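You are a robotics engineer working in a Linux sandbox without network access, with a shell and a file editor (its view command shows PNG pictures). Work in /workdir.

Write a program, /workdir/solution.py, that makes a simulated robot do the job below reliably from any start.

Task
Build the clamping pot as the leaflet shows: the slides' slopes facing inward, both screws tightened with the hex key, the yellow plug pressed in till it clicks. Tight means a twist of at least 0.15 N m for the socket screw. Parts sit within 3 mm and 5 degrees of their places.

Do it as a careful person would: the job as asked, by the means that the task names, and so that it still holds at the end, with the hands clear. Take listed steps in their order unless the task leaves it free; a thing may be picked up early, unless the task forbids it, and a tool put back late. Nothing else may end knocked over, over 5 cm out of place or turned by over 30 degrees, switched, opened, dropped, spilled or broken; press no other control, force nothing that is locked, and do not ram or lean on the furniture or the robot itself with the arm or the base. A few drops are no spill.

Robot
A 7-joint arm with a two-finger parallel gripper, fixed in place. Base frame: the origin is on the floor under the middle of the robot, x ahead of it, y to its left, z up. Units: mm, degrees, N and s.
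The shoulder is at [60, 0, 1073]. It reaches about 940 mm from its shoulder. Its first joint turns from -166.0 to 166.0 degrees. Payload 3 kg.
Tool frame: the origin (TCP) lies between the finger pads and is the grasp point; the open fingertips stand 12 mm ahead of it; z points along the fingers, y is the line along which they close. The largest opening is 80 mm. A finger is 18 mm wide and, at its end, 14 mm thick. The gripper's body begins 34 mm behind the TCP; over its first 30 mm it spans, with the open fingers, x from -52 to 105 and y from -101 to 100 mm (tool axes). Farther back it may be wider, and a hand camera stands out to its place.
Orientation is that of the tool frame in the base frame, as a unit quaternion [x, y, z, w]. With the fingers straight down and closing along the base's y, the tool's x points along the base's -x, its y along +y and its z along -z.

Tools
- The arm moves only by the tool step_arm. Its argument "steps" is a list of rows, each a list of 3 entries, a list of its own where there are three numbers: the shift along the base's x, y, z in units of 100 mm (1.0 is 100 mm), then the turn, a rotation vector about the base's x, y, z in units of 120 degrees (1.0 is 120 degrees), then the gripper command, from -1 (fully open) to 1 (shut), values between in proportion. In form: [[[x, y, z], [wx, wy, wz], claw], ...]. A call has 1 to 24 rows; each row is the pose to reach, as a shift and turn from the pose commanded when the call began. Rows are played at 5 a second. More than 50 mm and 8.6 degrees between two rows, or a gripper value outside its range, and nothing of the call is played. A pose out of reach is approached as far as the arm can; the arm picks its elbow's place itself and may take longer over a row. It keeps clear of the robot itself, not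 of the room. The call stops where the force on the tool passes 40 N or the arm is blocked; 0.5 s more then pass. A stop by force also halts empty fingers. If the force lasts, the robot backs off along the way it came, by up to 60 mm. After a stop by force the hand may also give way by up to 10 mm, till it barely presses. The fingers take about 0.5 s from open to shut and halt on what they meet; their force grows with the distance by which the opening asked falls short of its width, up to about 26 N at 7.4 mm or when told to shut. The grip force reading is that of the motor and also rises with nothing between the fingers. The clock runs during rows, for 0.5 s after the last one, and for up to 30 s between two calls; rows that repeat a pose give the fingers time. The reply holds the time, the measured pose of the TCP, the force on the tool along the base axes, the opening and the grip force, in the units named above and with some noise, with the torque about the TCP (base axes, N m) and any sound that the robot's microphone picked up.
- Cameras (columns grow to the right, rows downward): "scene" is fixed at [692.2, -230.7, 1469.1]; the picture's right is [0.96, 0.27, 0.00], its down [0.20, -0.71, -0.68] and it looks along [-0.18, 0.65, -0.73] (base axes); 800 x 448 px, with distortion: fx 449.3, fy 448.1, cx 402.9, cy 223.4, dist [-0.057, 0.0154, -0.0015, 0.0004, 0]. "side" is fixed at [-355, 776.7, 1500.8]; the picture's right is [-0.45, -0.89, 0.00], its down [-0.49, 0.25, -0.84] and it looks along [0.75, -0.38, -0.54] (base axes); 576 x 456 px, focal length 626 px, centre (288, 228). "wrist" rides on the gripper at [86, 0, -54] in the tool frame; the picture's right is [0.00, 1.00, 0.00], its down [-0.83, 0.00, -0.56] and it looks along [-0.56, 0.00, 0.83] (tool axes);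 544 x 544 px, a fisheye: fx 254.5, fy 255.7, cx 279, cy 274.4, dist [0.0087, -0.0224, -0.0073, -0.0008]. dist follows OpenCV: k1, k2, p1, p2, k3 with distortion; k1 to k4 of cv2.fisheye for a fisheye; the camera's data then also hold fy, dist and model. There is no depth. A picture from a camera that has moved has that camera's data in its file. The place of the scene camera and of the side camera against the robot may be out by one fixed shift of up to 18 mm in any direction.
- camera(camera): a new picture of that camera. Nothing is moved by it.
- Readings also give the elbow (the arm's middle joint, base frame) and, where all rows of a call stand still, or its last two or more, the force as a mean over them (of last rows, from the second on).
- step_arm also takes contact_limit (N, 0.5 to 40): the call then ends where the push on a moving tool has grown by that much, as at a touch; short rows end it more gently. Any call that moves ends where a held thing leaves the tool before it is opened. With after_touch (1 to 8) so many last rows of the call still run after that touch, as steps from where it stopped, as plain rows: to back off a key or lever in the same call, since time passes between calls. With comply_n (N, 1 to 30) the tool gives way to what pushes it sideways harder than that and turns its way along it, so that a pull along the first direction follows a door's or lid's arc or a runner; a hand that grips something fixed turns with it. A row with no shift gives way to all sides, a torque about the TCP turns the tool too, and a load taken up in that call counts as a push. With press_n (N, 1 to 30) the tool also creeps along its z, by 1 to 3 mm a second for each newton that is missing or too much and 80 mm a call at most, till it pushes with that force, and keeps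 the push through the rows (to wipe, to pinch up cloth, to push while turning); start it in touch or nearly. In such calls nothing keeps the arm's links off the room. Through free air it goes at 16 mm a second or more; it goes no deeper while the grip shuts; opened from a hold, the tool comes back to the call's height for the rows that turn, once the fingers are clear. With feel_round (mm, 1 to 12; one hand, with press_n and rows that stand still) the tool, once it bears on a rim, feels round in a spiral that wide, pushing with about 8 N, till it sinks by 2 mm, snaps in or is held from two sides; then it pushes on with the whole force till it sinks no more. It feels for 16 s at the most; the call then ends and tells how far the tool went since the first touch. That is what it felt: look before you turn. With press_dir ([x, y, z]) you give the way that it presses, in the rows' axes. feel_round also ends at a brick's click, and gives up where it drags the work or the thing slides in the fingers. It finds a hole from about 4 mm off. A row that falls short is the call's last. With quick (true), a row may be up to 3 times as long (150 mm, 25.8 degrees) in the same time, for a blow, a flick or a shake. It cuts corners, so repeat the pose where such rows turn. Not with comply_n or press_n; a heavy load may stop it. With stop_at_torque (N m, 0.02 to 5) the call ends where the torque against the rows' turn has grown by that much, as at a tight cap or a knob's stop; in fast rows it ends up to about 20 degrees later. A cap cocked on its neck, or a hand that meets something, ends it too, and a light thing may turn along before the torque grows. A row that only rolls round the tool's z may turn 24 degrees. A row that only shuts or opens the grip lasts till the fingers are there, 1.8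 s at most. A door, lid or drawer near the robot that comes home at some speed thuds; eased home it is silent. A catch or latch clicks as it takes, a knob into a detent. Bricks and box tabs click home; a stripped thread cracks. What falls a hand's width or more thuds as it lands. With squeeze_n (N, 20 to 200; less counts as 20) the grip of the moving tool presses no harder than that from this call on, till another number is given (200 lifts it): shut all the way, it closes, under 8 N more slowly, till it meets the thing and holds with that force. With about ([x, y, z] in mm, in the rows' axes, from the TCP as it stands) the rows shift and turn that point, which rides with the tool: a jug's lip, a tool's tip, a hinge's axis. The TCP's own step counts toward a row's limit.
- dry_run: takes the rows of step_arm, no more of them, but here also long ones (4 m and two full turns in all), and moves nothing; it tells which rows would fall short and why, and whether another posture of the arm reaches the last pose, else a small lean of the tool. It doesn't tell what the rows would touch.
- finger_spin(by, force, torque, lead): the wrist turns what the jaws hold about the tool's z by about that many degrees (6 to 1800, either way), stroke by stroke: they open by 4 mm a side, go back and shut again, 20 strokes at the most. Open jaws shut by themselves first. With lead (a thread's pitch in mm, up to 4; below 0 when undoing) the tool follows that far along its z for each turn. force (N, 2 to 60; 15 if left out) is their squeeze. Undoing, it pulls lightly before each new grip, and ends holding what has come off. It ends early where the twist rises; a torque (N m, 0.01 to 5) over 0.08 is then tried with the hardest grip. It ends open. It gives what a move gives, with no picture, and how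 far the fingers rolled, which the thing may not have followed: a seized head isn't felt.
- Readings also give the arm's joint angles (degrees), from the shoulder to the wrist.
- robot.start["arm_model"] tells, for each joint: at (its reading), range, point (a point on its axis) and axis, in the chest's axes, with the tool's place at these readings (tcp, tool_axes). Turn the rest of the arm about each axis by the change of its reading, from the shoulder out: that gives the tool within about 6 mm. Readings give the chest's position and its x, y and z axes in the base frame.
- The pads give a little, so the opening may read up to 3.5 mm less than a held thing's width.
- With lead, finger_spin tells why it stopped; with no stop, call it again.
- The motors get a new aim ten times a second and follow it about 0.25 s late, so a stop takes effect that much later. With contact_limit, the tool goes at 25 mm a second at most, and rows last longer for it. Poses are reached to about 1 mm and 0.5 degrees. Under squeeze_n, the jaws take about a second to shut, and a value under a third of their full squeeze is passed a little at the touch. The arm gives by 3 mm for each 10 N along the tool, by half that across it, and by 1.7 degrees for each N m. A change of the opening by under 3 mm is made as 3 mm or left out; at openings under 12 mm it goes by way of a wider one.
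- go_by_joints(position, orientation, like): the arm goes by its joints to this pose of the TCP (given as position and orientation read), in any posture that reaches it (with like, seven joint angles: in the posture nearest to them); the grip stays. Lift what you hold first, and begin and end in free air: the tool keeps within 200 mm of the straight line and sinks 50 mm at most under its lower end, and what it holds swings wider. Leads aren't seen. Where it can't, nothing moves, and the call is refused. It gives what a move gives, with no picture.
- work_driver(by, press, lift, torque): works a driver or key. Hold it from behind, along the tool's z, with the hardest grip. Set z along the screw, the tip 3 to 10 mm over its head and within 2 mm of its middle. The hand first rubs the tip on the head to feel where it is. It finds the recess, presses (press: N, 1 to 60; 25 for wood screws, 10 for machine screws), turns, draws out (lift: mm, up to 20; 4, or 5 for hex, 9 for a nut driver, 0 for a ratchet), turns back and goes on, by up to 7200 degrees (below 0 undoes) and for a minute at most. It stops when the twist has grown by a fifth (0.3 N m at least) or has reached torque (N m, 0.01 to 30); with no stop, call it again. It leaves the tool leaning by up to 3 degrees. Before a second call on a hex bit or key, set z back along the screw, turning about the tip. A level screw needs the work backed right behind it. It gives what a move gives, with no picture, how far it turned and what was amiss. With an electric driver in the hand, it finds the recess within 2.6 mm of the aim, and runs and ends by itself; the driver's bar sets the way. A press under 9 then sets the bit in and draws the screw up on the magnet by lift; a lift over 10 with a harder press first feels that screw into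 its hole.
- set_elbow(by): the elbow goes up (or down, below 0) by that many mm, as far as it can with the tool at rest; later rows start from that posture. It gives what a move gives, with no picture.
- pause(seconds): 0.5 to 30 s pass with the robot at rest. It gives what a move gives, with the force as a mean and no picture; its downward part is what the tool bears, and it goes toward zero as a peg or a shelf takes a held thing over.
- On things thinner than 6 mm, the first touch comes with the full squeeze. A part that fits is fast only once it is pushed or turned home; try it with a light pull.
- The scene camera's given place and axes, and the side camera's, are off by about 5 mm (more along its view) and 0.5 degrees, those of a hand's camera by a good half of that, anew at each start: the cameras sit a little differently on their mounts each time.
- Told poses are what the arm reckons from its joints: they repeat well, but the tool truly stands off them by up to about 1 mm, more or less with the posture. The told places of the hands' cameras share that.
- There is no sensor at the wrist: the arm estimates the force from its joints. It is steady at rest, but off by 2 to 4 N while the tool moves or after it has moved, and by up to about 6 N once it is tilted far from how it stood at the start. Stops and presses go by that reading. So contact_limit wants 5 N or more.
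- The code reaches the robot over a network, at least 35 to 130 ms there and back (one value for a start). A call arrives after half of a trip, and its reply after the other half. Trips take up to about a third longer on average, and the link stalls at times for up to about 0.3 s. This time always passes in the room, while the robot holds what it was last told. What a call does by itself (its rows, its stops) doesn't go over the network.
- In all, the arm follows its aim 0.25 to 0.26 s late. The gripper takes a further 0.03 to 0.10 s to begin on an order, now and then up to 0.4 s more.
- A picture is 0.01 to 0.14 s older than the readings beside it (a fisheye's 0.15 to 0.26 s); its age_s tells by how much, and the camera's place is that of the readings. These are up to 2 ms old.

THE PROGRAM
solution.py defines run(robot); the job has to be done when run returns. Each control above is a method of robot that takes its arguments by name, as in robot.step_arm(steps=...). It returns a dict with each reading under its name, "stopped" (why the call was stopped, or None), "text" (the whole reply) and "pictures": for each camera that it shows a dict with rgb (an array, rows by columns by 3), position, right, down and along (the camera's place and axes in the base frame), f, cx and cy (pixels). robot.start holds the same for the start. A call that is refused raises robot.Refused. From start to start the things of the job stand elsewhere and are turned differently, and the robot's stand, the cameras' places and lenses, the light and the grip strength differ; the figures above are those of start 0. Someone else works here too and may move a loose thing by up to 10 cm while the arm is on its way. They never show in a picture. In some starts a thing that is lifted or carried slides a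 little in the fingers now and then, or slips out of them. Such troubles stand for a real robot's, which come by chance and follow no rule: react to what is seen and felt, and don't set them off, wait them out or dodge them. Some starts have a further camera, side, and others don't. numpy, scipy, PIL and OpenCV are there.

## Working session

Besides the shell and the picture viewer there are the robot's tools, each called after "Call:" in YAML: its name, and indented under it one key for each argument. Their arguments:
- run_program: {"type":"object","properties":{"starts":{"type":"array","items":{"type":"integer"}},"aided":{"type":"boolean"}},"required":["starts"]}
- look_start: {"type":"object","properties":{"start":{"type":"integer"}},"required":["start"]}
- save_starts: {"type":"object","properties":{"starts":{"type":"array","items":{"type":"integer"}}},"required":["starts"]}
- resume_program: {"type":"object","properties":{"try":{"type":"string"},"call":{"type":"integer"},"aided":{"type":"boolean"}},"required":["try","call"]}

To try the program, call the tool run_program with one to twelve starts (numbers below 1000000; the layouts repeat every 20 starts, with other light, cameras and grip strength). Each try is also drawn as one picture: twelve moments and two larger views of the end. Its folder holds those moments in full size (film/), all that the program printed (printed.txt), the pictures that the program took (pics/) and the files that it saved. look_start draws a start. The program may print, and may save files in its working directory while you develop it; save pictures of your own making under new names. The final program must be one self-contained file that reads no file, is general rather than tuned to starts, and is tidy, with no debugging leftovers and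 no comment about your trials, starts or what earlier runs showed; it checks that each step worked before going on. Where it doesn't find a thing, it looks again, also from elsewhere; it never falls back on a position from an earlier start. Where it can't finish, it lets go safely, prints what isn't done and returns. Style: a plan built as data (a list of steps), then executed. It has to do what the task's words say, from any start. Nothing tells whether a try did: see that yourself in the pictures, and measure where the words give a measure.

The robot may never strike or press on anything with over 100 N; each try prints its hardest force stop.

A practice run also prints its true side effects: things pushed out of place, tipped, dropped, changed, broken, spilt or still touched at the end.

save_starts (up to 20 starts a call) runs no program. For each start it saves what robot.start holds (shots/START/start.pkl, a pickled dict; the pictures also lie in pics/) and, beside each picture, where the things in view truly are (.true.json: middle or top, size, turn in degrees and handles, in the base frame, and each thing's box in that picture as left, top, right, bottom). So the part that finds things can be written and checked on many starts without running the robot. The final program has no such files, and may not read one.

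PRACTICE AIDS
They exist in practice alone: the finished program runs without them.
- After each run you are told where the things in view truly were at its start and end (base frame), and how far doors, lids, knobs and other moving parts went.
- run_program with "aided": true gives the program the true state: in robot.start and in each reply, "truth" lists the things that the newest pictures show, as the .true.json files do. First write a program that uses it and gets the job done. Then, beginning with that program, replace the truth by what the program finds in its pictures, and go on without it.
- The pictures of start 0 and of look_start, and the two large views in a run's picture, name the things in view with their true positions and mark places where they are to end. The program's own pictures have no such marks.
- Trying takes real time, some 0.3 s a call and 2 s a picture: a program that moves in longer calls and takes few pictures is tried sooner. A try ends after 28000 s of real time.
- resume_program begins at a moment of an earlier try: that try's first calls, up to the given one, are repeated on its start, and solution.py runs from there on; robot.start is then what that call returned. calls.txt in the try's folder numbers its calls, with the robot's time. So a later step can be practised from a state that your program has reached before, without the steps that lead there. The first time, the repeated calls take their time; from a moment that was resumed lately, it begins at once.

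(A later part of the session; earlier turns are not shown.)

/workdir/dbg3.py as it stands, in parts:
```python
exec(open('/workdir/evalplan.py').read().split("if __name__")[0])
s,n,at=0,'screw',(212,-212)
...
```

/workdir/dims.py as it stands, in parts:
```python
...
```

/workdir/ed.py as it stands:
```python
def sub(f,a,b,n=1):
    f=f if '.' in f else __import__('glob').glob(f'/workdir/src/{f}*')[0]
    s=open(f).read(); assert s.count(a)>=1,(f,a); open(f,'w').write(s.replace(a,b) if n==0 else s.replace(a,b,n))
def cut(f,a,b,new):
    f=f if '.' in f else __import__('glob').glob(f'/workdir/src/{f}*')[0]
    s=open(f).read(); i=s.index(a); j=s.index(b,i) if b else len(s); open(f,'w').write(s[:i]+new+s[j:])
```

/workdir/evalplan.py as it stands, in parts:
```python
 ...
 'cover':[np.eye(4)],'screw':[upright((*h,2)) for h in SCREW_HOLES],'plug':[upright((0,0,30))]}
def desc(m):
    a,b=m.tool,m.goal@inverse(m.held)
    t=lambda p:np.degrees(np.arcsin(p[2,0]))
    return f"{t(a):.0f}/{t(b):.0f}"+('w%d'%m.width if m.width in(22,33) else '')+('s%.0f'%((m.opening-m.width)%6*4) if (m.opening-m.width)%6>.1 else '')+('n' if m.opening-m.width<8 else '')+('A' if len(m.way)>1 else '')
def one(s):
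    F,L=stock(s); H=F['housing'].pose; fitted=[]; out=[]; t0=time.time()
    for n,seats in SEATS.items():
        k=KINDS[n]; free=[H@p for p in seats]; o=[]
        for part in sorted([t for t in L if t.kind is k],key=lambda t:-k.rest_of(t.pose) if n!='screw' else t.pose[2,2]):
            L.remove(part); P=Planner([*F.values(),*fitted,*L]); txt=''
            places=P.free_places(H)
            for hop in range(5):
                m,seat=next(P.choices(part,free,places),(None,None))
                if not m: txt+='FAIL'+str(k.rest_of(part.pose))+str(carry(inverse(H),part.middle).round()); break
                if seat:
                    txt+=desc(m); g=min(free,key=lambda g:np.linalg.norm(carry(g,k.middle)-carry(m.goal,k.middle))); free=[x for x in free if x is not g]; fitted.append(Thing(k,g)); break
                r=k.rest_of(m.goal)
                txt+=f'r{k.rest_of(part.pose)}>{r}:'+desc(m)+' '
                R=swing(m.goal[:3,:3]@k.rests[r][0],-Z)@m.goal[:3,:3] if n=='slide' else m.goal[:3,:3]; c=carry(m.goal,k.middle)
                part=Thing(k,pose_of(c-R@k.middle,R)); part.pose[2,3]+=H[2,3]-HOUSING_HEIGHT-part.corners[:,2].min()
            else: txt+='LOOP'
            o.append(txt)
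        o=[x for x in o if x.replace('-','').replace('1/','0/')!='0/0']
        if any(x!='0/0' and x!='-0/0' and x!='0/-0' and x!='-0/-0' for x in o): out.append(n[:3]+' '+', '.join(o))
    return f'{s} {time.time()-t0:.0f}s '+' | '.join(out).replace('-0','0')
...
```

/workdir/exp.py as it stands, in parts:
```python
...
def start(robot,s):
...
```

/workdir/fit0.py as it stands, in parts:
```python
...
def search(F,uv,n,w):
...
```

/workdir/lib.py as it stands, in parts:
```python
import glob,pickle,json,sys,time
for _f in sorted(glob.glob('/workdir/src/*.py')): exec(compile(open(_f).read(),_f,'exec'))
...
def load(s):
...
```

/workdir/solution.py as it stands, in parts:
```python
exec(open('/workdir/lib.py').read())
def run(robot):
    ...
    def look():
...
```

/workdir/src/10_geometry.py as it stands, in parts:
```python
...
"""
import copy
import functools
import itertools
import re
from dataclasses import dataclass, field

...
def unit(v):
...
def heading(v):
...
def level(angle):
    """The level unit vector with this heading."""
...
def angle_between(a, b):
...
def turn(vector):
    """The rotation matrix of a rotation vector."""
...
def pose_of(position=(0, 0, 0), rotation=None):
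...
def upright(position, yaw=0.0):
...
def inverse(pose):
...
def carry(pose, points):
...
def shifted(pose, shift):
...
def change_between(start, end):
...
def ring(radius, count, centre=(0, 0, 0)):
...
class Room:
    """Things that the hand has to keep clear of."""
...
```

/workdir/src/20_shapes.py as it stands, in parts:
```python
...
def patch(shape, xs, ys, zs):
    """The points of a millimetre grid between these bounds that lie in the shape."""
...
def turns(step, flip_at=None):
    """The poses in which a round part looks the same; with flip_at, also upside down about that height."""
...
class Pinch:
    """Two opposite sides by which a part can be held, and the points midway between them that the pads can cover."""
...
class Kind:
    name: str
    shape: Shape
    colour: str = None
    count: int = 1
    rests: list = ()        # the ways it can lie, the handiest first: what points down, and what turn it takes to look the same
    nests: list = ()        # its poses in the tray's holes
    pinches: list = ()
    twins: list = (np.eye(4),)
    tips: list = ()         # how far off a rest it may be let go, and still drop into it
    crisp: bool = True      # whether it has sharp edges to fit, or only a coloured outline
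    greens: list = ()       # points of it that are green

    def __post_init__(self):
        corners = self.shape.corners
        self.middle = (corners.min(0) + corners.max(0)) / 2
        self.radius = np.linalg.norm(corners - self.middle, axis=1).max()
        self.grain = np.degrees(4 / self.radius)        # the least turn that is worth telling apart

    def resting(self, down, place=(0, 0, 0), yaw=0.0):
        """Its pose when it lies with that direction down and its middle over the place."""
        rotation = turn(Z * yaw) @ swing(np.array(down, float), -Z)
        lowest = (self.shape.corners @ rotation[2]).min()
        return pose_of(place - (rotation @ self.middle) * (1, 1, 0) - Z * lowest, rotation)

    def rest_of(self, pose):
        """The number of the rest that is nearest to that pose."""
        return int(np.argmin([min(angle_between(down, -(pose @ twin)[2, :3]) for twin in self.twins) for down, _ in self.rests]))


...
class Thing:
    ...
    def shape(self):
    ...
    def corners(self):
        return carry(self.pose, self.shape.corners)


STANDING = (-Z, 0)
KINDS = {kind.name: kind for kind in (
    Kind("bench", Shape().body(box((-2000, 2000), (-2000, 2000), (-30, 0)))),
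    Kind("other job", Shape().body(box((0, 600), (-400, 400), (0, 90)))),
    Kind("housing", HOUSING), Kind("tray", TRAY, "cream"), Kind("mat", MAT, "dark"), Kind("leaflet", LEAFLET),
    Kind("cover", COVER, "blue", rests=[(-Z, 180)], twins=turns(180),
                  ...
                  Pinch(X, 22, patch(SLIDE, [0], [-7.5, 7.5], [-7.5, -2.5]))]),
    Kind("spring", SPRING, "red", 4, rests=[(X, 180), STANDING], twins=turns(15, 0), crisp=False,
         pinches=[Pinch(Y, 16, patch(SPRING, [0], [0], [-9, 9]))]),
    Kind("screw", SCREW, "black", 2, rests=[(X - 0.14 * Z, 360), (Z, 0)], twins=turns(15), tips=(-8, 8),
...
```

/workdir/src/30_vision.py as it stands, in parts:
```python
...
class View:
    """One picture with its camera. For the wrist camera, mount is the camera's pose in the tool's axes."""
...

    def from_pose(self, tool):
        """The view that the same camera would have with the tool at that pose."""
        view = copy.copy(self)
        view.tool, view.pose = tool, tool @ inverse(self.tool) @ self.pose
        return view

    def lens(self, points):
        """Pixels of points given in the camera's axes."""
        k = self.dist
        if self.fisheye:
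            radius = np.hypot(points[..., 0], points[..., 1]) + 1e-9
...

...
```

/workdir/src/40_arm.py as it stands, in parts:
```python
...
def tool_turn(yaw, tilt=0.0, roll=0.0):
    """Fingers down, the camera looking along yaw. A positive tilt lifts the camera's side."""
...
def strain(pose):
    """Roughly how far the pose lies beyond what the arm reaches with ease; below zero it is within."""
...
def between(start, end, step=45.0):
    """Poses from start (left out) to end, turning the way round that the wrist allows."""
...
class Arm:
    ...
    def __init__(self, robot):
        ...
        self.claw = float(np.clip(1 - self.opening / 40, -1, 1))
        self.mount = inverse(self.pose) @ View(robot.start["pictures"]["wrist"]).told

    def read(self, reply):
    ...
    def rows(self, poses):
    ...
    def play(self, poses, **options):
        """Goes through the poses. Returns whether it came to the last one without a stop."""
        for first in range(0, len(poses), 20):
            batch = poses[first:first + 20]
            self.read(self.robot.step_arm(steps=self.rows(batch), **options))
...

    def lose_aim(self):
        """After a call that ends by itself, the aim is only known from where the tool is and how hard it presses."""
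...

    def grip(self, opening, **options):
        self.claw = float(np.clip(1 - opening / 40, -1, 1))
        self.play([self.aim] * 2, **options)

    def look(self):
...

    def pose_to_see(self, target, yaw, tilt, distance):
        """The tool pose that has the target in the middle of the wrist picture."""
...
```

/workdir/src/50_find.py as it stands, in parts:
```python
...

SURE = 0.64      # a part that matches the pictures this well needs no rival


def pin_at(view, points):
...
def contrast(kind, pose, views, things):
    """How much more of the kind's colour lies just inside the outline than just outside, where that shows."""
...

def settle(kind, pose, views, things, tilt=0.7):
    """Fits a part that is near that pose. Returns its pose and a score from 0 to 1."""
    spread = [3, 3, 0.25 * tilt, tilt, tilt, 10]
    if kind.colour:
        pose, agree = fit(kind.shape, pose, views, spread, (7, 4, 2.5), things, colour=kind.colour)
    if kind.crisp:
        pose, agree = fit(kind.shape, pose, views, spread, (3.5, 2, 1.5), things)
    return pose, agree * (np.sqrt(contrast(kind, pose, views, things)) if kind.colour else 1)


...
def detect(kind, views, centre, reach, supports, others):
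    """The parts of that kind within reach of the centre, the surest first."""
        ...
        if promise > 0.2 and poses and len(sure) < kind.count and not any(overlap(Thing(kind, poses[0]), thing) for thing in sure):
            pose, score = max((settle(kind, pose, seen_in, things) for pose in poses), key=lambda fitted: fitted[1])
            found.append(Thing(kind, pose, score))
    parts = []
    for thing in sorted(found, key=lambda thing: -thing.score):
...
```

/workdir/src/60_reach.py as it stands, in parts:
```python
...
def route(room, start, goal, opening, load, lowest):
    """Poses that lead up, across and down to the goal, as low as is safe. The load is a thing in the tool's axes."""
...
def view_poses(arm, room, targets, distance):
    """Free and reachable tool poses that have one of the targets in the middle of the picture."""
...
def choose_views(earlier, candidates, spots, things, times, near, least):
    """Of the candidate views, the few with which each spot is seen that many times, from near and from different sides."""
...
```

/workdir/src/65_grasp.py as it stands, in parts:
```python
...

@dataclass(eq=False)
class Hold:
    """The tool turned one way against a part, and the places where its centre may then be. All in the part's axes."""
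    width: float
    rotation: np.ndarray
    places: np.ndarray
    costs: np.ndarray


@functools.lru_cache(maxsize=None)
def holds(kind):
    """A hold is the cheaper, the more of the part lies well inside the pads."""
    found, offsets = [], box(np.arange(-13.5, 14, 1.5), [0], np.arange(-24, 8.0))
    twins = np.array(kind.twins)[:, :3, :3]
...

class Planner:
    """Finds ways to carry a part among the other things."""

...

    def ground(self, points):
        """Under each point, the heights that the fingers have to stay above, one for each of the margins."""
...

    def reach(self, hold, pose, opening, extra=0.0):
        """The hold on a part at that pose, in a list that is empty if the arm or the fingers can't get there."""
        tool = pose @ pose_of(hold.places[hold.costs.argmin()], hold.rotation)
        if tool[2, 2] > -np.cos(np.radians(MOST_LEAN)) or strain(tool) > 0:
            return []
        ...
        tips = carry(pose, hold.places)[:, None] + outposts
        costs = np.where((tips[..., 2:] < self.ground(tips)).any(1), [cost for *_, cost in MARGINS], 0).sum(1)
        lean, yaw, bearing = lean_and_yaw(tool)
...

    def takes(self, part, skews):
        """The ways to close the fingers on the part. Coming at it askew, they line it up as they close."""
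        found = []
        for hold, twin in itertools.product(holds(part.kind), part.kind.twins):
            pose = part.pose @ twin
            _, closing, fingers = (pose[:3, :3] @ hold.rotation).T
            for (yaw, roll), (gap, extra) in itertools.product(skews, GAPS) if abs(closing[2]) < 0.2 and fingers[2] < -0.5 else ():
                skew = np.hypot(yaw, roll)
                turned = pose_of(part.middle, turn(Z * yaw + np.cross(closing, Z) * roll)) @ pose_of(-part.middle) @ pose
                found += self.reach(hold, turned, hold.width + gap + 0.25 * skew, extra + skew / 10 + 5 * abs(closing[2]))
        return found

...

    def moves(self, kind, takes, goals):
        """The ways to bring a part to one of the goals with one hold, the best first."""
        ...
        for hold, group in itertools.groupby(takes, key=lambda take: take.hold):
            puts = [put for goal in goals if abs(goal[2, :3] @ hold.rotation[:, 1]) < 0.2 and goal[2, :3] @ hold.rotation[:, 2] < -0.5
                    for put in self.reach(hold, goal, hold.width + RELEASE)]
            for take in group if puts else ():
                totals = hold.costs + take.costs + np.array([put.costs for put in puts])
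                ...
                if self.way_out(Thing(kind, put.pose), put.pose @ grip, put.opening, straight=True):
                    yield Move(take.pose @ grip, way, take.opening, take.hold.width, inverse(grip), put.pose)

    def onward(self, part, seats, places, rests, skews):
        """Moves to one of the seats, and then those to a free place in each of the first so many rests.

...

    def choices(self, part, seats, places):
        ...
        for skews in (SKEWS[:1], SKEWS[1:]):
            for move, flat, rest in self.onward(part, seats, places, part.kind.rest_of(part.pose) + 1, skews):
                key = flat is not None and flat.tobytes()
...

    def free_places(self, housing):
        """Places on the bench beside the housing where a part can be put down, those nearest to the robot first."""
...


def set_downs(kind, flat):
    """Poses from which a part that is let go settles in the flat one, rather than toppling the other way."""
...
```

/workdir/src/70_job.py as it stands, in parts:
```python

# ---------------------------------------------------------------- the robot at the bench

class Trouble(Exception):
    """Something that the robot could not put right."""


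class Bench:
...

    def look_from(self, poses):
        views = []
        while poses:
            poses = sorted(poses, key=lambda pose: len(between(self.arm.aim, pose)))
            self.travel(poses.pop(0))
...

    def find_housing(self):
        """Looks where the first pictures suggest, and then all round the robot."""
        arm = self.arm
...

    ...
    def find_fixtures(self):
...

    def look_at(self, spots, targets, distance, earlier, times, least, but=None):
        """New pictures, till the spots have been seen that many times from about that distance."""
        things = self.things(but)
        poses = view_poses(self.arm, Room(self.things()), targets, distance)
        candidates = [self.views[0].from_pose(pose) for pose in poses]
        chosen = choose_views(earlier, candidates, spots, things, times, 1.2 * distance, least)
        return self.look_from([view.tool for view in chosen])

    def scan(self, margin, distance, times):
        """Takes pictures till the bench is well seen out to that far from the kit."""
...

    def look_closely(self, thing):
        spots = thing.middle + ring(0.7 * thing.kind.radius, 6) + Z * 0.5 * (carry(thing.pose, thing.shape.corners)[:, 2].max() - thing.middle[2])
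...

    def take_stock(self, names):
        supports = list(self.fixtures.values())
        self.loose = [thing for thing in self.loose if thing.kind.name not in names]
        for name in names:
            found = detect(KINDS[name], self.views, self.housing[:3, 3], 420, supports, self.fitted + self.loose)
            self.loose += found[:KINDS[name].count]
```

```bash
cd /workdir; python3 - <<'E'
from ed import *
# kinds
sub('20','''    tips: list = ()         # how far off a rest it may be let go, and still drop into it
''','''    tips: list = ()         # how far off a rest it may be let go, and still drop into it
    sill: float = 0.0       # how high above its underside the fingertips have to stay
''')
sub('20','''twins=turns(15, 0), crisp=False,
         pinches=[Pinch(Y, 16, patch(SPRING, [0], [0], [-9, 9]))]),''','''twins=turns(15, 0), crisp=False, sill=5.0,
         pinches=[Pinch(Y, 16, patch(SPRING, [0], [0], [-9, 9])), Pinch(Z, 20.5, patch(SPRING, [-7, 7], [-7, 7], [0]))]),''')
# planner
cut('65','@dataclass\nclass Move','class Planner','''@dataclass
class Move:
    tool: np.ndarray        # where the part is taken
    way: list               # the shifts that lead away from there
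    opening: float
    width: float
    held: np.ndarray        # the part's pose in the tool's axes
    goal: np.ndarray = None         # its pose as it is let go
    cost: float = 0.0
    settled: np.ndarray = None      # its pose after that, where it is only put down to be taken anew


''')
sub('65','def reach(self, hold, pose, opening, extra=0.0):','def reach(self, hold, pose, opening, extra=0.0, floor=0.0):')
sub('65','(tips[..., 2:] < self.ground(tips)).any(1)','(tips[..., 2:] < np.maximum(self.ground(tips), floor)).any(1)')
sub('65','''        found = []
        for hold, twin in''','''        found, floor = [], part.corners[:, 2].min() + part.kind.sill
        for hold, twin in''')
sub('65','''                found += self.reach(hold, turned, hold.width + gap + 0.25 * skew, extra + skew / 10 + 5 * abs(closing[2]))
''','''                cost = extra + skew / 10 + 5 * abs(closing[2])
                found += self.reach(hold, turned, hold.width + gap + 0.25 * skew, cost, floor)
''')
sub('65','def moves(self, kind, takes, goals):','def moves(self, kind, takes, goals, most_lean=MOST_LEAN):')
sub('65','''            puts = [put for goal in goals if abs(goal[2, :3] @ hold.rotation[:, 1]) < 0.2 and goal[2, :3] @ hold.rotation[:, 2] < -0.5
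                    for put in self.reach(hold, goal, hold.width + RELEASE)]
''','''            puts = [put for goal in goals if suits(hold, goal, most_lean) for put in self.reach(hold, goal, hold.width + RELEASE)]
''')
sub('65','inverse(grip), put.pose)','inverse(grip), put.pose, cost)')
sub('65','''            _, closing, fingers = (pose[:3, :3] @ hold.rotation).T
            for (yaw, roll), (gap, extra) in itertools.product(skews, GAPS) if abs(closing[2]) < 0.2 and fingers[2] < -0.5 else ():
''','''            closing = pose[:3, :3] @ hold.rotation[:, 1]
            for (yaw, roll), (gap, extra) in itertools.product(skews, GAPS) if suits(hold, pose, MOST_LEAN) else ():
''')
sub('65','if tool[2, 2] > -np.cos(np.radians(MOST_LEAN)) or strain(tool) > 0:','if strain(tool) > 0:')
sub('65','''@dataclass(eq=False)
class Reach''','''def suits(hold, pose, most_lean):
    """Whether, with the part at that pose, the fingers close about level and point down enough."""
    _, closing, fingers = pose[2, :3] @ hold.rotation
    return abs(closing) < 0.2 and -fingers > np.cos(np.radians(most_lean))


@dataclass(eq=False)
class Reach''')
cut('65','    def onward(self','    def free_places','''    def to_seats(self, part, seats, most_lean, skews):
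        goals = [seat @ twin for seat in seats for twin in part.kind.twins]
        return self.moves(part.kind, self.takes(part, skews), goals, most_lean)

    def to_rests(self, part, places, rests, skews):
        """Moves to one of the places, in each of the part's first so many rests."""
        kind, takes = part.kind, self.takes(part, skews) if rests else []
        for down, period in kind.rests[:rests]:
            flats = [kind.resting(down, place, yaw) for place in places for yaw in range(0, period or 1, 45)]
            goals = [(goal @ twin, flat) for flat in flats for goal in set_downs(kind, flat) for twin in kind.twins]
            for move in self.moves(kind, takes, [goal for goal, _ in goals]):
                yield replace(move, settled=next(flat for goal, flat in goals if goal is move.goal))

    def choices(self, part, seats, most_lean, places):
        """Moves to a seat, or else to a rest from which the next hold gets farther; the plainest first."""
        kind, leads_on = part.kind, {}
        yield from itertools.takewhile(lambda move: move.cost < 3, self.to_seats(part, seats, most_lean, SQUARE))
        yield from self.to_seats(part, seats, most_lean, ROLLED)
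        for skews in (SQUARE, ASKEW):
            for move in self.to_rests(part, places, kind.rest_of(part.pose) + 1, skews):
                after, key = Thing(kind, move.settled), move.settled.tobytes()
                if key not in leads_on:
                    leads_on[key] = any(self.to_seats(after, seats, most_lean, SQUARE)) \\
                        or any(self.to_rests(after, places, kind.rest_of(after.pose), SQUARE))
                if leads_on[key]:
                    yield move

''')
cut('65','SKEWS = ','RELEASE','''SQUARE = [(0, 0)]                       # by how much the fingers come askew: about the vertical, and about the level
ROLLED = [(0, roll) for roll in (0, -7, 7, -14, 14)]
ASKEW = [(yaw, roll) for yaw in (0, -8, 8, -16, 16) for _, roll in ROLLED]
''')
sub('10','from dataclasses import dataclass, field','from dataclasses import dataclass, replace')
sub('10','import re\n','')
# arm
sub('40','''        self.mount = inverse(self.pose) @ View(robot.start["pictures"]["wrist"]).told
''','''        self.first_picture = robot.start["pictures"]["wrist"]
        self.mount = inverse(self.pose) @ View(self.first_picture).told
''')
sub('40','''range(0, len(poses), 20):
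            batch = poses[first:first + 20]''','''range(0, len(poses), 24):
            batch = poses[first:first + 24]''')
sub('40','''    def grip(self, opening, **options):
        self.claw = float(np.clip(1 - opening / 40, -1, 1))
        self.play([self.aim] * 2, **options)
''','''    def creep(self, *poses):
        """Goes slowly, and only till the tool touches something."""
        return self.move(*poses, step=2.0, contact_limit=8)

    def reaches(self, *poses):
        path = [self.aim]
        for pose in poses:
            steps = between(path[-1], pose)
            path += steps[::-(len(steps) // (24 // len(poses)) + 1)][::-1]
        return "fall short" not in self.robot.dry_run(steps=self.rows(path[1:]))["text"]

    def raise_elbow(self):
        """Leaning the tool swings the elbow aside, where it would stay."""
        if abs(self.reply["joint angles"][2]) > 25:
            self.read(self.robot.set_elbow(by=250))

    def grip(self, opening):
        claw = float(np.clip(1 - opening / 40, -1, 1))
        if claw != self.claw:
            self.claw = claw
            self.play([self.aim] * 2)
''')
sub('40','''    def pose_to_see(''','''    def view_from(self, tool):
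        """What the camera would have in sight with the open hand at that pose."""
        return View(self.first_picture, tool, 80.0, self.mount)

    def pose_to_see(''')
cut('30','    def from_pose','    def lens','')
sub('10','import copy\n','')
sub('50','''def settle(kind, pose, views, things, tilt=0.7):
    """Fits a part that is near that pose. Returns its pose and a score from 0 to 1."""
    spread = [3, 3, 0.25 * tilt, tilt, tilt, 10]
    if kind.colour:
        pose, agree = fit(kind.shape, pose, views, spread, (7, 4, 2.5), things, colour=kind.colour)
    if kind.crisp:
        pose, agree = fit(kind.shape, pose, views, spread, (3.5, 2, 1.5), things)
    return pose, agree * (np.sqrt(contrast(kind, pose, views, things)) if kind.colour else 1)
''','''def settle(kind, pose, views, things, spread=FLAT, axes=None):
    """The part that is near that pose, with a score from 0 to 1 for how well it matches the views."""
    if kind.colour:
        pose, agree = fit(kind.shape, pose, views, spread, (7, 4, 2.5), things, axes, kind.colour)
    if kind.crisp:
        pose, agree = fit(kind.shape, pose, views, spread, (3.5, 2, 1.5), things, axes)
    return Thing(kind, pose, agree * (np.sqrt(contrast(kind, pose, views, things)) if kind.colour else 1))


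def best_of(things):
    return max(things, key=lambda thing: thing.score)
''')
sub('50','''SURE = 0.64      # a part that matches the pictures this well needs no rival
''','''SURE = 0.64      # a part that matches the pictures this well needs no rival
FLAT, LEANING = (3, 3, 0.2, 0.7, 0.7, 10), (3, 3, 3, 10, 10, 10)        # how far the pose of a part may be out
''')
sub('50','''            pose, score = max((settle(kind, pose, seen_in, things) for pose in poses), key=lambda fitted: fitted[1])
            found.append(Thing(kind, pose, score))
''','''            found.append(best_of(settle(kind, pose, seen_in, things) for pose in poses))
''')
sub('lib.py','import glob,','import re,copy,glob,')
# bench
cut('70','class Trouble','    def look_from','''class Mishap(Exception):
    """Something went wrong that a new try may put right."""


class Trouble(Exception):
    """Something that the robot could not put right."""


class Bench:
    """What the robot knows of the bench, and how it gets to know it."""

    def __init__(self, robot):
        self.arm = Arm(robot)
        self.fixtures, self.loose, self.views = {}, [], []
        self.fitted = []        # the parts that are in the pot, in the housing's axes
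        self.load = None        # the part in the fingers, in the tool's axes
        self.surveys = 0

    @property
    def housing(self):
        return self.fixtures["housing"].pose

    def count(self, kind):
        return sum(part.kind is kind for part in self.fitted)

    def built(self, housing=None):
        return [Thing(part.kind, (self.housing if housing is None else housing) @ part.pose) for part in self.fitted]

    def things(self, but=None):
        return [*self.fixtures.values(), *self.built(), *(thing for thing in self.loose if thing is not but)]

    def travel(self, goal):
        arm = self.arm
        arm.raise_elbow()
        path = route(Room(self.things()), arm.aim, goal, arm.opening, self.load, self.housing[2, 3] + 45)
        if not arm.move(*path, settle=2):
            raise Mishap(arm.stopped or "the arm fell short")

''')
sub('70','''        views = []
        while poses:''','''        views = []
        self.arm.grip(80)
        while poses:''')
sub('70','[self.views[0].from_pose(pose) for pose in poses]','[self.arm.view_from(pose) for pose in poses]')
cut('70','    def take_stock',None,'''    def take_stock(self, names):
        supports = list(self.fixtures.values())
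        self.loose = [thing for thing in self.loose if thing.kind.name not in names]
        for kind in (KINDS[name] for name in names):
            if self.count(kind) < kind.count:
                found = detect(kind, self.views, self.housing[:3, 3], 420, supports, self.built() + self.loose)
                self.loose += sorted(found[:kind.count - self.count(kind)], key=lambda part: part.rest)

    def survey(self):
        """Finds the fixtures and all loose parts. Each time it looks farther, and from more sides."""
        if self.surveys:
            self.views = []
        else:
            self.find_housing()
            self.find_fixtures()
        self.scan(50, 260, 1)
        self.find_fixtures()
        if not all(name in self.fixtures for name in ("tray", "mat", "leaflet")):
            self.scan(120, 260, 2)
            self.find_fixtures()
        self.take_stock(TALL_PARTS)
        self.scan(90 + 40 * min(self.surveys, 4), 190, 2.5 + 0.5 * min(self.surveys, 2))
        self.find_fixtures()
        self.take_stock(TALL_PARTS + SMALL_PARTS)
        self.surveys += 1

    def confirm(self, part):
        """The part as close pictures show it; None if it is not there. Either way, the stock is put right."""
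        views = self.look_closely(part)
        place, supports = self.loose.index(part), list(self.fixtures.values())
        self.loose.remove(part)
        found = detect(part.kind, views, part.middle, 25 + part.kind.radius, supports, self.built() + self.loose)
        seen = best_of([*found[:1], settle(part.kind, part.pose, views, self.things())])
        leaning = settle(part.kind, seen.pose, views, self.things(), LEANING)
        if leaning.score > seen.score + 0.08 and angle_between(leaning.pose[:3, 2], seen.pose[:3, 2]) > 5:
            seen = settle(part.kind, leaning.pose, views, self.things(), LEANING)
        if seen.score < 0.3:
            return None
        self.loose.insert(place, seen)
        return seen
''')
sub('70','''class Mishap(''','''TALL_PARTS, SMALL_PARTS = ["cover", "key", "plug", "bush"], ["slide", "spring", "screw", "pin"]


class Mishap(''')
sub('70','''the robot at the bench

TALL''','''the robot at the bench

TALL''')
cut('20','    def rest_of','@dataclass(eq=False)\nclass Thing','\n')
sub('20','''        return carry(self.pose, self.shape.corners)
''','''        return carry(self.pose, self.shape.corners)

    @property
    def rest(self):
        """The number of the rest that it is nearest to."""
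        downs = np.array([-(self.pose @ twin)[2, :3] for twin in self.kind.twins])
        return int(np.argmax([(downs @ unit(down)).max() for down, _ in self.kind.rests] or [0]))
''')
sub('65','kind.rest_of(part.pose) + 1','part.rest + 1')
sub('65','kind.rest_of(after.pose)','after.rest')
E
mv src/70_job.py src/70_bench.py
cat > src/80_job.py <<'E'


# ---------------------------------------------------------------- building the pot

@dataclass
class Fitting:
    """Where the parts of one kind go, and how they get there."""
    kind: Kind
    seats: list             # their poses in the housing's axes
    lead: list              # the offsets from the seat (outward, up) that they pass; at the last one they are let go
    most_lean: float        # of the tool as it brings them
    slack: float = 2.0      # how far short of the last offset they may be let go
    feel: bool = False      # whether they can be felt into their hole


NUDGES = [(0, 0), (0.8, 0), (-0.8, 0), (0, 0.8), (0, -0.8)]       # outward and sideways, for one try after the other
IN_HAND = (1.0, 0.3, 2.0, 1.0, 6.0, 1.0)        # how far a part may be out in the tool's axes
KEY_GRIP, KEY_DEPTH = 97.0, 42.0                # the handle's middle above the tip, and the tip below the holder's mouth
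HEAD_TOP_TIGHT, PLUG_TOP = 25.5, 43.5           # above the housing


def outward(seat):
    return level(heading(seat[:3, 3]))


class Job(Bench):
    """The steps of the job."""

    # ------------------------------------------------------------ taking and letting go

    def take(self, part, move):
        arm = self.arm
        arm.grip(move.opening)
        self.travel(shifted(move.tool, move.way[-1]))
        seen = settle(part.kind, part.pose, [arm.look()], self.things(part), (0.7, 0.7, 0.1, 0.1, 0.1, 1))
        if seen.score < 0.1:
            raise Mishap(f"the {part.kind.name} is no longer there")
        tool = shifted(move.tool, (seen.middle - part.middle).clip(-1.5, 1.5) * (seen.score > 0.3))
        way = [shifted(tool, shift) for shift in move.way]
        if not arm.creep(*way[-2::-1], tool):
            if np.linalg.norm(arm.pose[:3, 3] - tool[:3, 3]) > 2.5:
                arm.move(*(pose for pose in way if pose[2, 3] > arm.pose[2, 3]), step=15)
                raise Mishap(f"the fingers met something beside the {part.kind.name}")
            arm.move(shifted(arm.pose, 0.6 * Z))
        arm.grip(0)
        if abs(arm.opening + 1 - move.width) > 2.5:
            arm.grip(move.opening)
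            arm.move(*way, step=15)
            raise Mishap(f"the fingers did not close on the {part.kind.name}")
        self.loose.remove(part)
        self.load = Thing(part.kind, shifted(move.held, carry(inverse(arm.pose), tool[:3, 3]) * (1, 0, 1)))
        self.width = arm.opening
        arm.move(*way, step=15)
        self.check_grip()

    def check_grip(self):
        if self.arm.opening < self.width - 3:
            raise Mishap(f"the {self.load.kind.name} slipped out")

    def see_load(self, view):
        """Puts right how the part lies in the fingers, if it has slid."""
        self.check_grip()
        kind, tool, things = self.load.kind, view.tool, self.things()
        pose = tool @ self.load.pose
        kept = settle(kind, pose, [view], things, np.multiply(IN_HAND, 0.1), tool[:3, :3])
        slid = best_of(settle(kind, shifted(pose, -Z * drop), [view], things, IN_HAND, tool[:3, :3]) for drop in (0, 3, 6))
        if slid.score > kept.score + 0.12:
            self.load = Thing(kind, inverse(tool) @ slid.pose)

    def let_go(self):
        """Opens the fingers a little and draws them up. Returns the part as it was when they opened."""
        arm = self.arm
        part, self.load = Thing(self.load.kind, arm.pose @ self.load.pose), None
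        arm.grip(self.width + 1 + RELEASE)
        arm.move(shifted(arm.aim, 45 * Z), step=15)
        return part

    def set_down(self, goal):
        self.travel(shifted(goal, 25 * Z) @ inverse(self.load.pose))
        self.check_grip()
        self.arm.creep(goal @ inverse(self.load.pose))
        return self.let_go()

    def recover(self):
        """After a mishap: empties the hand without dropping anything, and gets it into the open."""
        arm = self.arm
        part = self.load and Thing(self.load.kind, arm.pose @ self.load.pose, 0)
        arm.move(shifted(arm.aim, Z * max(5, self.housing[2, 3] + 70 - arm.aim[2, 3])), step=15)
        if part and arm.opening > 3:
            place = Planner(self.things()).free_places(self.housing)[0]
            part = self.set_down(shifted(part.pose, np.r_[(place - part.middle)[:2], place[2] - part.corners[:, 2].min()]))
        self.load = None
        if part:
            self.loose.insert(0, part)

    def persist(self, action, done, tries):
        for _ in range(tries):
            if done():
                return
            try:
                action()
            except Mishap as mishap:
                print(f"Trying again: {mishap}.")
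                self.recover()
        if not done():
            raise Trouble("it did not work after several tries")

    # ------------------------------------------------------------ fitting parts

    def see_pot(self, views):
        """The housing's pose as these views show it, which takes out the error of the arm's present posture."""
        covered = self.count(KINDS["cover"]) > 0
        hiders = [thing for thing in self.built() if thing.kind.name != "cover"]
        hiders += [Thing(self.load.kind, self.arm.pose @ self.load.pose)] if self.load else []
        for spread, windows in (((1, 1, 0.5, 0.1, 0.1, 0.4), (3, 2, 1.5)), ((5, 5, 0.5, 0.1, 0.1, 3), (12, 8, 5, 3, 2, 1.5))):
            pose, agree = fit(COVER if covered else HOUSING, self.housing, views, spread, windows, hiders)
            if agree > 0.35:
                if np.linalg.norm(change_between(self.housing, pose)) > 2:
                    self.fixtures["housing"].pose = pose
                return pose
        raise Mishap("the pot is not where it stood")

    def free_seats(self, fitting):
        taken = [part.middle for part in self.fitted if part.kind is fitting.kind]
        return [seat for seat in fitting.seats if all(np.linalg.norm(carry(seat, fitting.kind.middle) - at) > 5 for at in taken)]

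    def choose(self, kind, moves_of):
        """A part of that kind that is really there, and a move for it that the arm can make."""
        for listed in [thing for thing in self.loose if thing.kind is kind]:
            part = self.confirm(listed)
            for move in itertools.islice(moves_of(part) if part else (), 12):
                end = move.goal @ inverse(move.held)
                if self.arm.reaches(shifted(move.tool, move.way[-1]), move.tool, shifted(end, 40 * Z), end):
                    return part, move
        self.survey()
        raise Mishap(f"no {kind.name} could be taken")

    def fit_one(self, fitting):
        kind, seats = fitting.kind, self.free_seats(fitting)
        away, up = fitting.lead[-1]
        goals = [self.housing @ shifted(seat, away * outward(seat) + up * Z) for seat in seats]

        def moves_of(part):
            planner = Planner(self.things(part))
            return planner.choices(part, goals, fitting.most_lean, planner.free_places(self.housing))

        part, move = self.choose(kind, moves_of)
        self.take(part, move)
        if move.settled is not None:
            self.set_down(move.goal)
            self.loose.insert(0, Thing(kind, move.settled))
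            return
        seat = shifted(inverse(self.housing) @ move.goal, -up * Z)
        self.insert(fitting, seat)
        self.let_go()
        self.inspect([Thing(kind, seat)])

    def insert(self, fitting, seat):
        """Leads the part in the fingers into its seat."""
        arm, radial = self.arm, outward(seat)

        def path(housing, nudge):
            aside = nudge[0] * radial + nudge[1] * np.cross(Z, radial)
            return [housing @ shifted(seat, aside + away * radial + up * Z) @ inverse(self.load.pose) for away, up in fitting.lead]

        self.travel(shifted(path(self.housing, (0, 0))[0], 12 * Z))
        for nudge in NUDGES:
            view = arm.look()
            self.see_load(view)
            first, *rest = path(self.see_pot([view]), nudge)
            arm.move(shifted(first, 6 * Z), step=10, settle=2)
            error = first[:3, 3] + 6 * Z - arm.pose[:3, 3] if np.linalg.norm(arm.force) < 6 else np.zeros(3)
            arm.creep(*(shifted(pose, error.clip(-1, 1)) for pose in (first, *rest)))
            self.check_grip()
            if arm.pose[2, 3] - rest[-1][2, 3] > fitting.slack and fitting.feel:
                arm.play([arm.aim] * 4, press_n=9, feel_round=3, press_dir=[0, 0, -1])
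            if arm.pose[2, 3] - rest[-1][2, 3] <= fitting.slack:
                return
            arm.move(shifted(arm.pose, 4 * Z), shifted(first, 12 * Z), step=10, settle=2)
        raise Mishap(f"the {fitting.kind.name} did not go in")

    def inspect(self, parts):
        """Looks whether these parts, given in the housing's axes, are in their seats; any that is not is loose again."""
        self.fitted = [part for part in self.fitted if part not in parts]
        views = self.look_closely(*(Thing(part.kind, self.housing @ part.pose) for part in parts))
        self.fitted += parts
        housing = self.see_pot(views)
        for part in parts:
            self.fitted.remove(part)
            things = [Thing(KINDS["housing"], housing), *self.built(housing)]
            seat = Thing(part.kind, housing @ part.pose)
            seen = settle(part.kind, seat.pose, views, things, (1.5, 1.5, 1.5, 4, 4, 4))
            raised = best_of(settle(part.kind, shifted(seat.pose, up * Z), views, things, LEANING) for up in (4, 8, 12))
            seen = raised if raised.score > seen.score + 0.08 else seen
            if seen.score > 0.25 and np.linalg.norm(seen.middle - seat.middle) < 2.5 and angle_between(seen.pose[:3, 2], seat.pose[:3, 2]) < 6:
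                self.fitted.append(part)
            else:
                print(f"A {part.kind.name} is not in its seat.")
                self.loose.insert(0, seen)

    def fit_parts(self, fitting):
        self.persist(lambda: self.fit_one(fitting), lambda: not self.free_seats(fitting), 5 * len(fitting.seats) + 4)

    # ------------------------------------------------------------ the key and the plug

    def key_moves(self, key):
        """The key is held by its handle, from straight above."""
        tools = [pose_of(carry(key.pose, KEY_GRIP * Z), tool_turn(heading(key.pose[:, 0]) + flip)) for flip in (0, 180)]
        held = pose_of(KEY_GRIP * Z, DOWN)
        return [Move(tool, [(KEY_DEPTH + 15) * Z], 40, 18.5, held, tool @ held) for tool in sorted(tools, key=strain)]

    def key_over(self, point, yaw):
        """Brings the key's tip a little over a point in the housing's axes."""
        def tool(housing, height):
            rotation = tool_turn(yaw)
            return pose_of(carry(housing, point + height * Z) - rotation @ self.load.pose[:3, 3], rotation)

        self.travel(tool(self.housing, 14))
        self.check_grip()
        view = self.arm.look()
        pose, agree = fit(KEY_SHAFT, view.tool @ self.load.pose, [view], (1.5, 1.5, 0.5, 1, 1, 0.1), (6, 4, 2, 1.5))
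        if agree > 0.4:
            self.load = Thing(self.load.kind, inverse(view.tool) @ pose)
        self.arm.move(tool(self.see_pot([view]), 6), step=4, settle=2)

    def tighten(self, hole):
        arm, head = self.arm, HEAD_TOP_TIGHT + 6.5
        yaw = heading(carry(self.housing, (*hole, 0)) - SHOULDER) + 45
        for _ in range(10):
            self.key_over(np.array([*hole, head]), yaw)
            arm.read(arm.robot.work_driver(by=3600, press=10, lift=5, torque=0.6))
            arm.lose_aim()
            tip = carry(inverse(self.housing) @ arm.pose, self.load.pose[:3, 3])[2]
            tight = "twist" in (arm.stopped or "") and tip < HEAD_TOP_TIGHT
            arm.move(shifted(arm.aim, Z * max(4, head + 10 - tip)), step=5)
            self.check_grip()
            if tight:
                return
        raise Trouble("a screw did not get tight")

    def tighten_screws(self):
        holes = list(SCREW_HOLES)

        def work():
            key, move = self.choose(KINDS["key"], self.key_moves)
            self.take(key, move)
            self.key_home = move.tool @ self.load.pose
            while holes:
                self.tighten(holes[0])
                holes.pop(0)

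        self.persist(work, lambda: not holes, 4)

    def return_key(self):
        arm, home = self.arm, self.key_home
        tool = pose_of(home[:3, 3], home[:3, :3] @ DOWN)
        tool = shifted(tool, -tool[:3, :3] @ self.load.pose[:3, 3])
        self.travel(shifted(tool, (KEY_DEPTH + 8) * Z))
        arm.creep(tool)
        if arm.pose[2, 3] > tool[2, 3] + 8:
            arm.play([arm.aim] * 4, press_n=8, feel_round=5)
            arm.creep(shifted(arm.aim, Z * (tool[2, 3] - arm.aim[2, 3])))
        if arm.pose[2, 3] > tool[2, 3] + 8:
            raise Trouble("the key did not go into its holder")
        self.loose.append(self.let_go())

    def press_plug(self):
        arm, centre = self.arm, self.housing[:3, 3]
        tool = pose_of(centre + Z * (PLUG_TOP + 12), tool_turn(heading(centre - SHOULDER)))
        arm.grip(16)
        for force in (24, 28, 30):
            self.travel(shifted(tool, 12 * Z))
            arm.creep(shifted(tool, Z))
            arm.play([arm.aim] * 12, press_n=force)
            clicked = "snap" in arm.text or "click" in arm.text
            arm.move(shifted(arm.aim, 30 * Z), step=10, settle=2)
            if clicked:
                return
        raise Trouble("the plug did not click")

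    def withdraw(self):
        self.arm.move(shifted(self.arm.aim, Z * max(0, self.housing[2, 3] + 200 - self.arm.aim[2, 3])))
E
cat > src/90_plan.py <<'E'


# ---------------------------------------------------------------- the plan

CHANNELS = [upright((0, 0, 0), yaw) for yaw in range(0, 360, 90)]
BUSH_IN = Fitting(KINDS["bush"], [pose_of((0, 0, -12.5))], [(0, 15), (0, 0.5)], 45, slack=4, feel=True)
SLIDES_IN = Fitting(KINDS["slide"], [channel @ pose_of((25.9, 0, 0.5)) for channel in CHANNELS],
                    [(1.6, 10), (1.6, 2), (0, 2), (0, 0.7)], 15, slack=3)
SPRINGS_IN = Fitting(KINDS["spring"], [channel @ pose_of((47.9, 0, 0.5), turn(90 * Y)) for channel in CHANNELS],
                     [(3, 18), (3, 8.5), (0, 8.5), (0, 2.7)], 15, slack=1.5)
PINS_IN = Fitting(KINDS["pin"], [pose_of((*hole, -11.5)) for hole in DOWEL_HOLES], [(0, 14), (0, 0.5)], 45, slack=4, feel=True)
COVER_ON = Fitting(KINDS["cover"], [np.eye(4)], [(0, 21), (0, 0.3)], 25, feel=True)
SCREWS_IN = Fitting(KINDS["screw"], [pose_of((*hole, -1)) for hole in SCREW_HOLES], [(0, 21), (0, 4)], 55, slack=5, feel=True)
PLUG_IN = Fitting(KINDS["plug"], [pose_of((0, 0, 25.8))], [(0, 9), (0, 1.5)], 45, slack=2.5)

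PLAN = [
    ("find the kit", Job.survey),
    ("put the bush into the bore", Job.fit_parts, BUSH_IN),
    ("put the slides into the channels, slopes inward", Job.fit_parts, SLIDES_IN),
    ("put the springs behind the slides", Job.fit_parts, SPRINGS_IN),
    ("put the pins into the green holes", Job.fit_parts, PINS_IN),
    ("put the cover on the pins", Job.fit_parts, COVER_ON),
    ("put the screws into their holes", Job.fit_parts, SCREWS_IN),
    ("tighten both screws with the hex key", Job.tighten_screws),
    ("put the key back", Job.return_key),
    ("put the plug into the cover", Job.fit_parts, PLUG_IN),
    ("press the plug in till it clicks", Job.press_plug),
    ("take the hand away", Job.withdraw),
]


def run(robot):
    job = Job(robot)
    for number, (title, action, *details) in enumerate(PLAN):
        try:
            action(job, *details)
        except (Trouble, Mishap, robot.Refused) as trouble:
            print(f"Stopped: {trouble}. Not done: {'; '.join(step[0] for step in PLAN[number:])}.")
            job.recover()
            return
        print(f"Done: {title}.")
E
python3 - <<'E'
from ed import *
cut('70','    def look_closely','    def take_stock','''    def look_closely(self, *things):
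        """Pictures of the things from near by, and from different sides."""
        spots = np.vstack([thing.middle + ring(0.7 * thing.kind.radius, 6) + Z * 0.5 * (thing.corners[:, 2].max() - thing.middle[2])
                           for thing in things])
        middle = np.mean([thing.middle for thing in things], axis=0)
        radius = max(np.linalg.norm(thing.middle - middle) + thing.kind.radius for thing in things)
        for distance in 110 + radius * np.array([1, 3, 6]):
            views = self.look_at(spots, [middle], distance, [], 2.5, 0.05 * len(spots), things)
            if len(views) > 1:
                break
        return views

''')
sub('70','''def look_at(self, spots, targets, distance, earlier, times, least, but=None):
        """New pictures, till the spots have been seen that many times from about that distance."""
        things = self.things(but)
        poses = view_poses(self.arm, Room(self.things()), targets, distance)
        candidates = [self.arm.view_from(pose) for pose in poses]
        chosen = choose_views(earlier, candidates, spots, things, times, 1.2 * distance, least)
''','''def look_at(self, spots, targets, distance, earlier, times, least, subjects=()):
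        """New pictures, till the spots have been seen that many times from about that distance."""
        poses = view_poses(self.arm, Room([*self.things(), *subjects]), targets, distance)
        hiders = [thing for thing in self.things() if thing not in subjects]
        chosen = choose_views(earlier, [self.arm.view_from(pose) for pose in poses], spots, hiders, times, 1.2 * distance, least)
''')
E
cat > build.sh <<'E'
#!/bin/sh
cat /workdir/src/*.py > /workdir/solution.py
E
cat > devrun.py <<'E'
# dev wrapper: logs pictures and key numbers; solution.py = exec of this file
exec(open('/workdir/lib.py').read())
LOG=[]; EV=[]; _run=run; T0=time.time(); J=[None]
def P(*a): print(f'[{J[0].arm.reply["t"]:.0f} #{len(LOG)}]',*a,flush=True)
def r1(x): return np.round(x,1).tolist()
def _look(a):
    r=a.robot.camera(camera='wrist'); p=r['pictures']['wrist']; j=J[0]
    fr=sys._getframe(1); names=[]
    while fr and len(names)<5: names.append(fr.f_code.co_name); fr=fr.f_back
    q={k:v for k,v in p.items() if k!='rgb'}; q['jpg']=cv2.imencode('.png',p['rgb'])[1]
    LOG.append(dict(pic=q,tool=a.pose,w=a.opening,tag='/'.join(names),load=j.load and (j.load.kind.name,j.load.pose),
        fixtures={k:t.pose for k,t in j.fixtures.items()},loose=[(t.kind.name,t.pose,t.score) for t in j.loose],fitted=[(t.kind.name,t.pose) for t in j.fitted]))
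    return View(p,a.pose,a.opening,a.mount)
Arm.look=_look
def wrap_(cls,name,after):
    f=getattr(cls,name)
    def g(self,*a,**k):
        r=f(self,*a,**k); after(self,r,*a); return r
    setattr(cls,name,g)
_init=Bench.__init__
def init(self,robot): _init(self,robot); J[0]=self
Bench.__init__=init
def inH(p): return carry(inverse(J[0].housing),p)
def tl(p): return '%.0f/%.0f'%(np.degrees(np.arcsin(p[2,0])),np.degrees(np.arcsin(p[2,1])))
wrap_(Bench,'survey',lambda j,r:P('survey',list(j.fixtures)[2:],' '.join(f'{t.kind.name[:3]}{t.rest}:{t.score*100:.0f}' for t in j.loose)))
wrap_(Bench,'confirm',lambda j,r,p:P('confirm',p.kind.name,r1(p.middle),r and (r.rest,round(r.score,2),r1(r.middle-p.middle),'lean %.0f'%angle_between(r.pose[:3,2],Z))))
wrap_(Job,'choose',lambda j,r,*a:P('move',tl(r[1].tool),'->',tl(r[1].goal@inverse(r[1].held)),'w',r[1].width,r1(r[1].opening),'cost %.1f'%r[1].cost,'stage' if r[1].settled is not None else '', 'ways',len(r[1].way)))
wrap_(Job,'take',lambda j,r,p,m:P('took w',j.width,r1(j.load.pose[:3,3]-m.held[:3,3])))
_settle=settle
def settle(kind,pose,views,things,spread=FLAT,axes=None):
    r=_settle(kind,pose,views,things,spread,axes); fr=sys._getframe(1); n=fr.f_code.co_name
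    if n=='<genexpr>': n=fr.f_back.f_back.f_code.co_name+'*'
    if n in('take','see_load','inspect') or n in('see_load*',) and not SEEN.get(len(LOG)):
        if n=='see_load*': SEEN[len(LOG)]=1
        c=change_between(pose,r.pose); c[:3]=r.middle-carry(pose,kind.middle); R=axes if axes is not None else J[0].arm.pose[:3,:3] if n=='take' else J[0].housing[:3,:3]
        P('  ',n,kind.name,'%.2f'%r.score,r1(c[:3]@R),np.round(c[3:]@R).tolist())
    return r
SEEN={}
_fit=fit
def fit(shape,pose,views,*a,**k):
    r=_fit(shape,pose,views,*a,**k); n=sys._getframe(1).f_code.co_name
    if n in('see_pot','key_over'): P('  ',n,'%.2f'%r[1],r1(change_between(pose,r[0])))
    return r
_read=Arm.read
def read(a,reply):
    _read(a,reply)
    if J[0] and (a.stopped or re.search('heard|out of reach|turned',a.text)):
        j=J[0]; P('  STOP',(a.stopped or '')[:75],'|',' '.join(l[:90] for l in a.text.split('\n') if re.search('heard|out of reach|turned|first touch',l)),'F',r1(a.force),'w',a.opening,'at',r1(inH((a.pose@j.load.pose if j.load else a.pose)[:3,3])) if j.fixtures else '')
Arm.read=read
_let=Job.let_go
def let_go(j):
    p=j.arm.pose@j.load.pose; P('let go at',r1(inH(p[:3,3])),'F',r1(j.arm.force)); return _let(j)
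Job.let_go=let_go
def run(robot):
    try: _run(robot)
    finally:
        P('END cpu %.0f wall %.0f'%(time.process_time(),time.time()-T0))
        pickle.dump(dict(views=LOG,mount=J[0].arm.mount),open('log.pkl','wb'))
E
echo "exec(open('/workdir/devrun.py').read())" > solution.py
python3 - <<'E'
from ed import *
s=open('evalplan.py').read()
s=s.replace("k.rest_of(t.pose)","t.rest").replace("k.rest_of(part.pose)","part.rest")
a=s.index("                m,seat=next("); b=s.index("            else: txt+='LOOP'")
s=s[:a]+'''                m=next(P.choices(part,free,FIT[n].most_lean,places),None)
                if not m: txt+='FAIL'+str(part.rest)+str(carry(inverse(H),part.middle).round()); break
                if m.settled is None:
                    txt+=desc(m); g=min(free,key=lambda g:np.linalg.norm(carry(g,k.middle)-carry(m.goal,k.middle))); free=[x for x in free if x is not g]; fitted.append(Thing(k,g)); break
                new=Thing(k,m.settled); txt+=f'r{part.rest}>{new.rest}:'+desc(m)+' '; part=new
'''+s[b:]
a=s.index("SEATS={"); b=s.index("def desc")
s=s[:a]+'''FIT={s[2].kind.name:s[2] for s in PLAN if len(s)>2}
SEATS={n:[shifted(p,f.lead[-1][1]*Z) for p in f.seats] for n,f in FIT.items()}
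'''+s[b:]
open('evalplan.py','w').write(s)
E
time python3 evalplan.py all
```

```text
0 17s scr r0>0:0/0w33 -32/50, -10/-10
1 37s sli r3>0:-10/50w22 0/0, r2>0:31/-30w22 0/0 | spr r0>0:0/0 -10/-10 | scr r0>0:-3/-2n -32/50, r0>0:0/0w33s7 52/-30 | plu 40/40
2 23s sli r2>2:-10/5w22 r2>0:-10/50w22 0/0 | spr r0>0:0/0 0/0 | scr -10/-10 | plu 31/30
3 35s sli r5>4:-14/30s7 r4>1:30/-30 r1>0:30/-30 0/0, r4>1:-19/40 r1>0:30/-30 0/0 | scr r0>0:1/2 42/-40, r0>0:0/0w33 52/-30 | plu 40/40
4 16s sli -10/-10s14 | spr r0>0:-20/-5 0/0 | pin -20/-20 | cov -10/-10 | scr -10/-10 | plu 30/30
5 18s sli 10/10 | scr 35/-50, r0>0:5/0 -32/50 | plu 30/30
6 26s spr r0>0:0/0 0/0 | pin -10/-10 | scr r0>0:-6/10w33s17 52/-30 | plu 41/40
7 16s sli r3>0:-10/50w22 0/0, r2>0:-31/30w22 0/0 | scr 43/-40 | plu 30/30
8 26s bus -2/0 | sli r3>0:-20/40w22n 0/0 | spr r0>0:-15/0 0/0 | cov -10/-10 | scr r0>0:0/0w33s11 32/-50, -10/-10 | plu 30/30
9 15s scr 44/-40 | plu 31/30
10 30s sli r1>0:30/-30 0/0 | scr r0>0:5/2s8 42/-40, r0>0:4/10n 52/-30 | plu 41/40
11 20s sli r3>0:39/-20w22 0/0, r2>0:49/-10w22 0/0 | pin 10/10 | scr -10/-10 | plu 40/40
12 33s sli r5>4:-15/30 r4>1:-10/50 r1>0:30/-30 0/0 | scr r0>0:0/0w33s11 -32/50, -10/-10A | plu 40/40
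13 26s sli r2>2:-10/5w22n r2>1:50/-10 r1>0:-10/50 0/0 | pin -10/-10 | scr r0>0:0/0w33 52/-30 | plu 30/30
14 20s sli r3>0:30/-30w22n 0/0, r3>0:41/-20w22 0/0 | scr -10/-10 | plu 40/40
15 27s sli 0/0s14 | spr r0>0:-20/-5 0/0 | scr r0>0:-10/5w33s7A 42/-40 | plu 30/30
16 14s sli -10/-10 | spr r0>0:-5/-5 0/0 | scr -10/-10
17 27s sli r1>0:31/-30 0/0, 0/0n | scr r0>0:-20/-5w33s7 52/-30 | plu 40/40
18 26s sli -10/-10 | spr r0>0:-10/5 0/0 | pin -10/-10 | scr r0>0:0/0w33s11 42/-40, r0>0:-2/-2s17 -32/50
19 33s sli r3>0:38/-20w22s16 0/0, r2>0:28/-30w22s16 0/0, 10/10 | spr r0>0:0/0 0/0 | scr r0>0:-4/-2 -32/50 | plu 30/30
real	4m17.457s
user	8m2.367s
sys	0m0.281s
```

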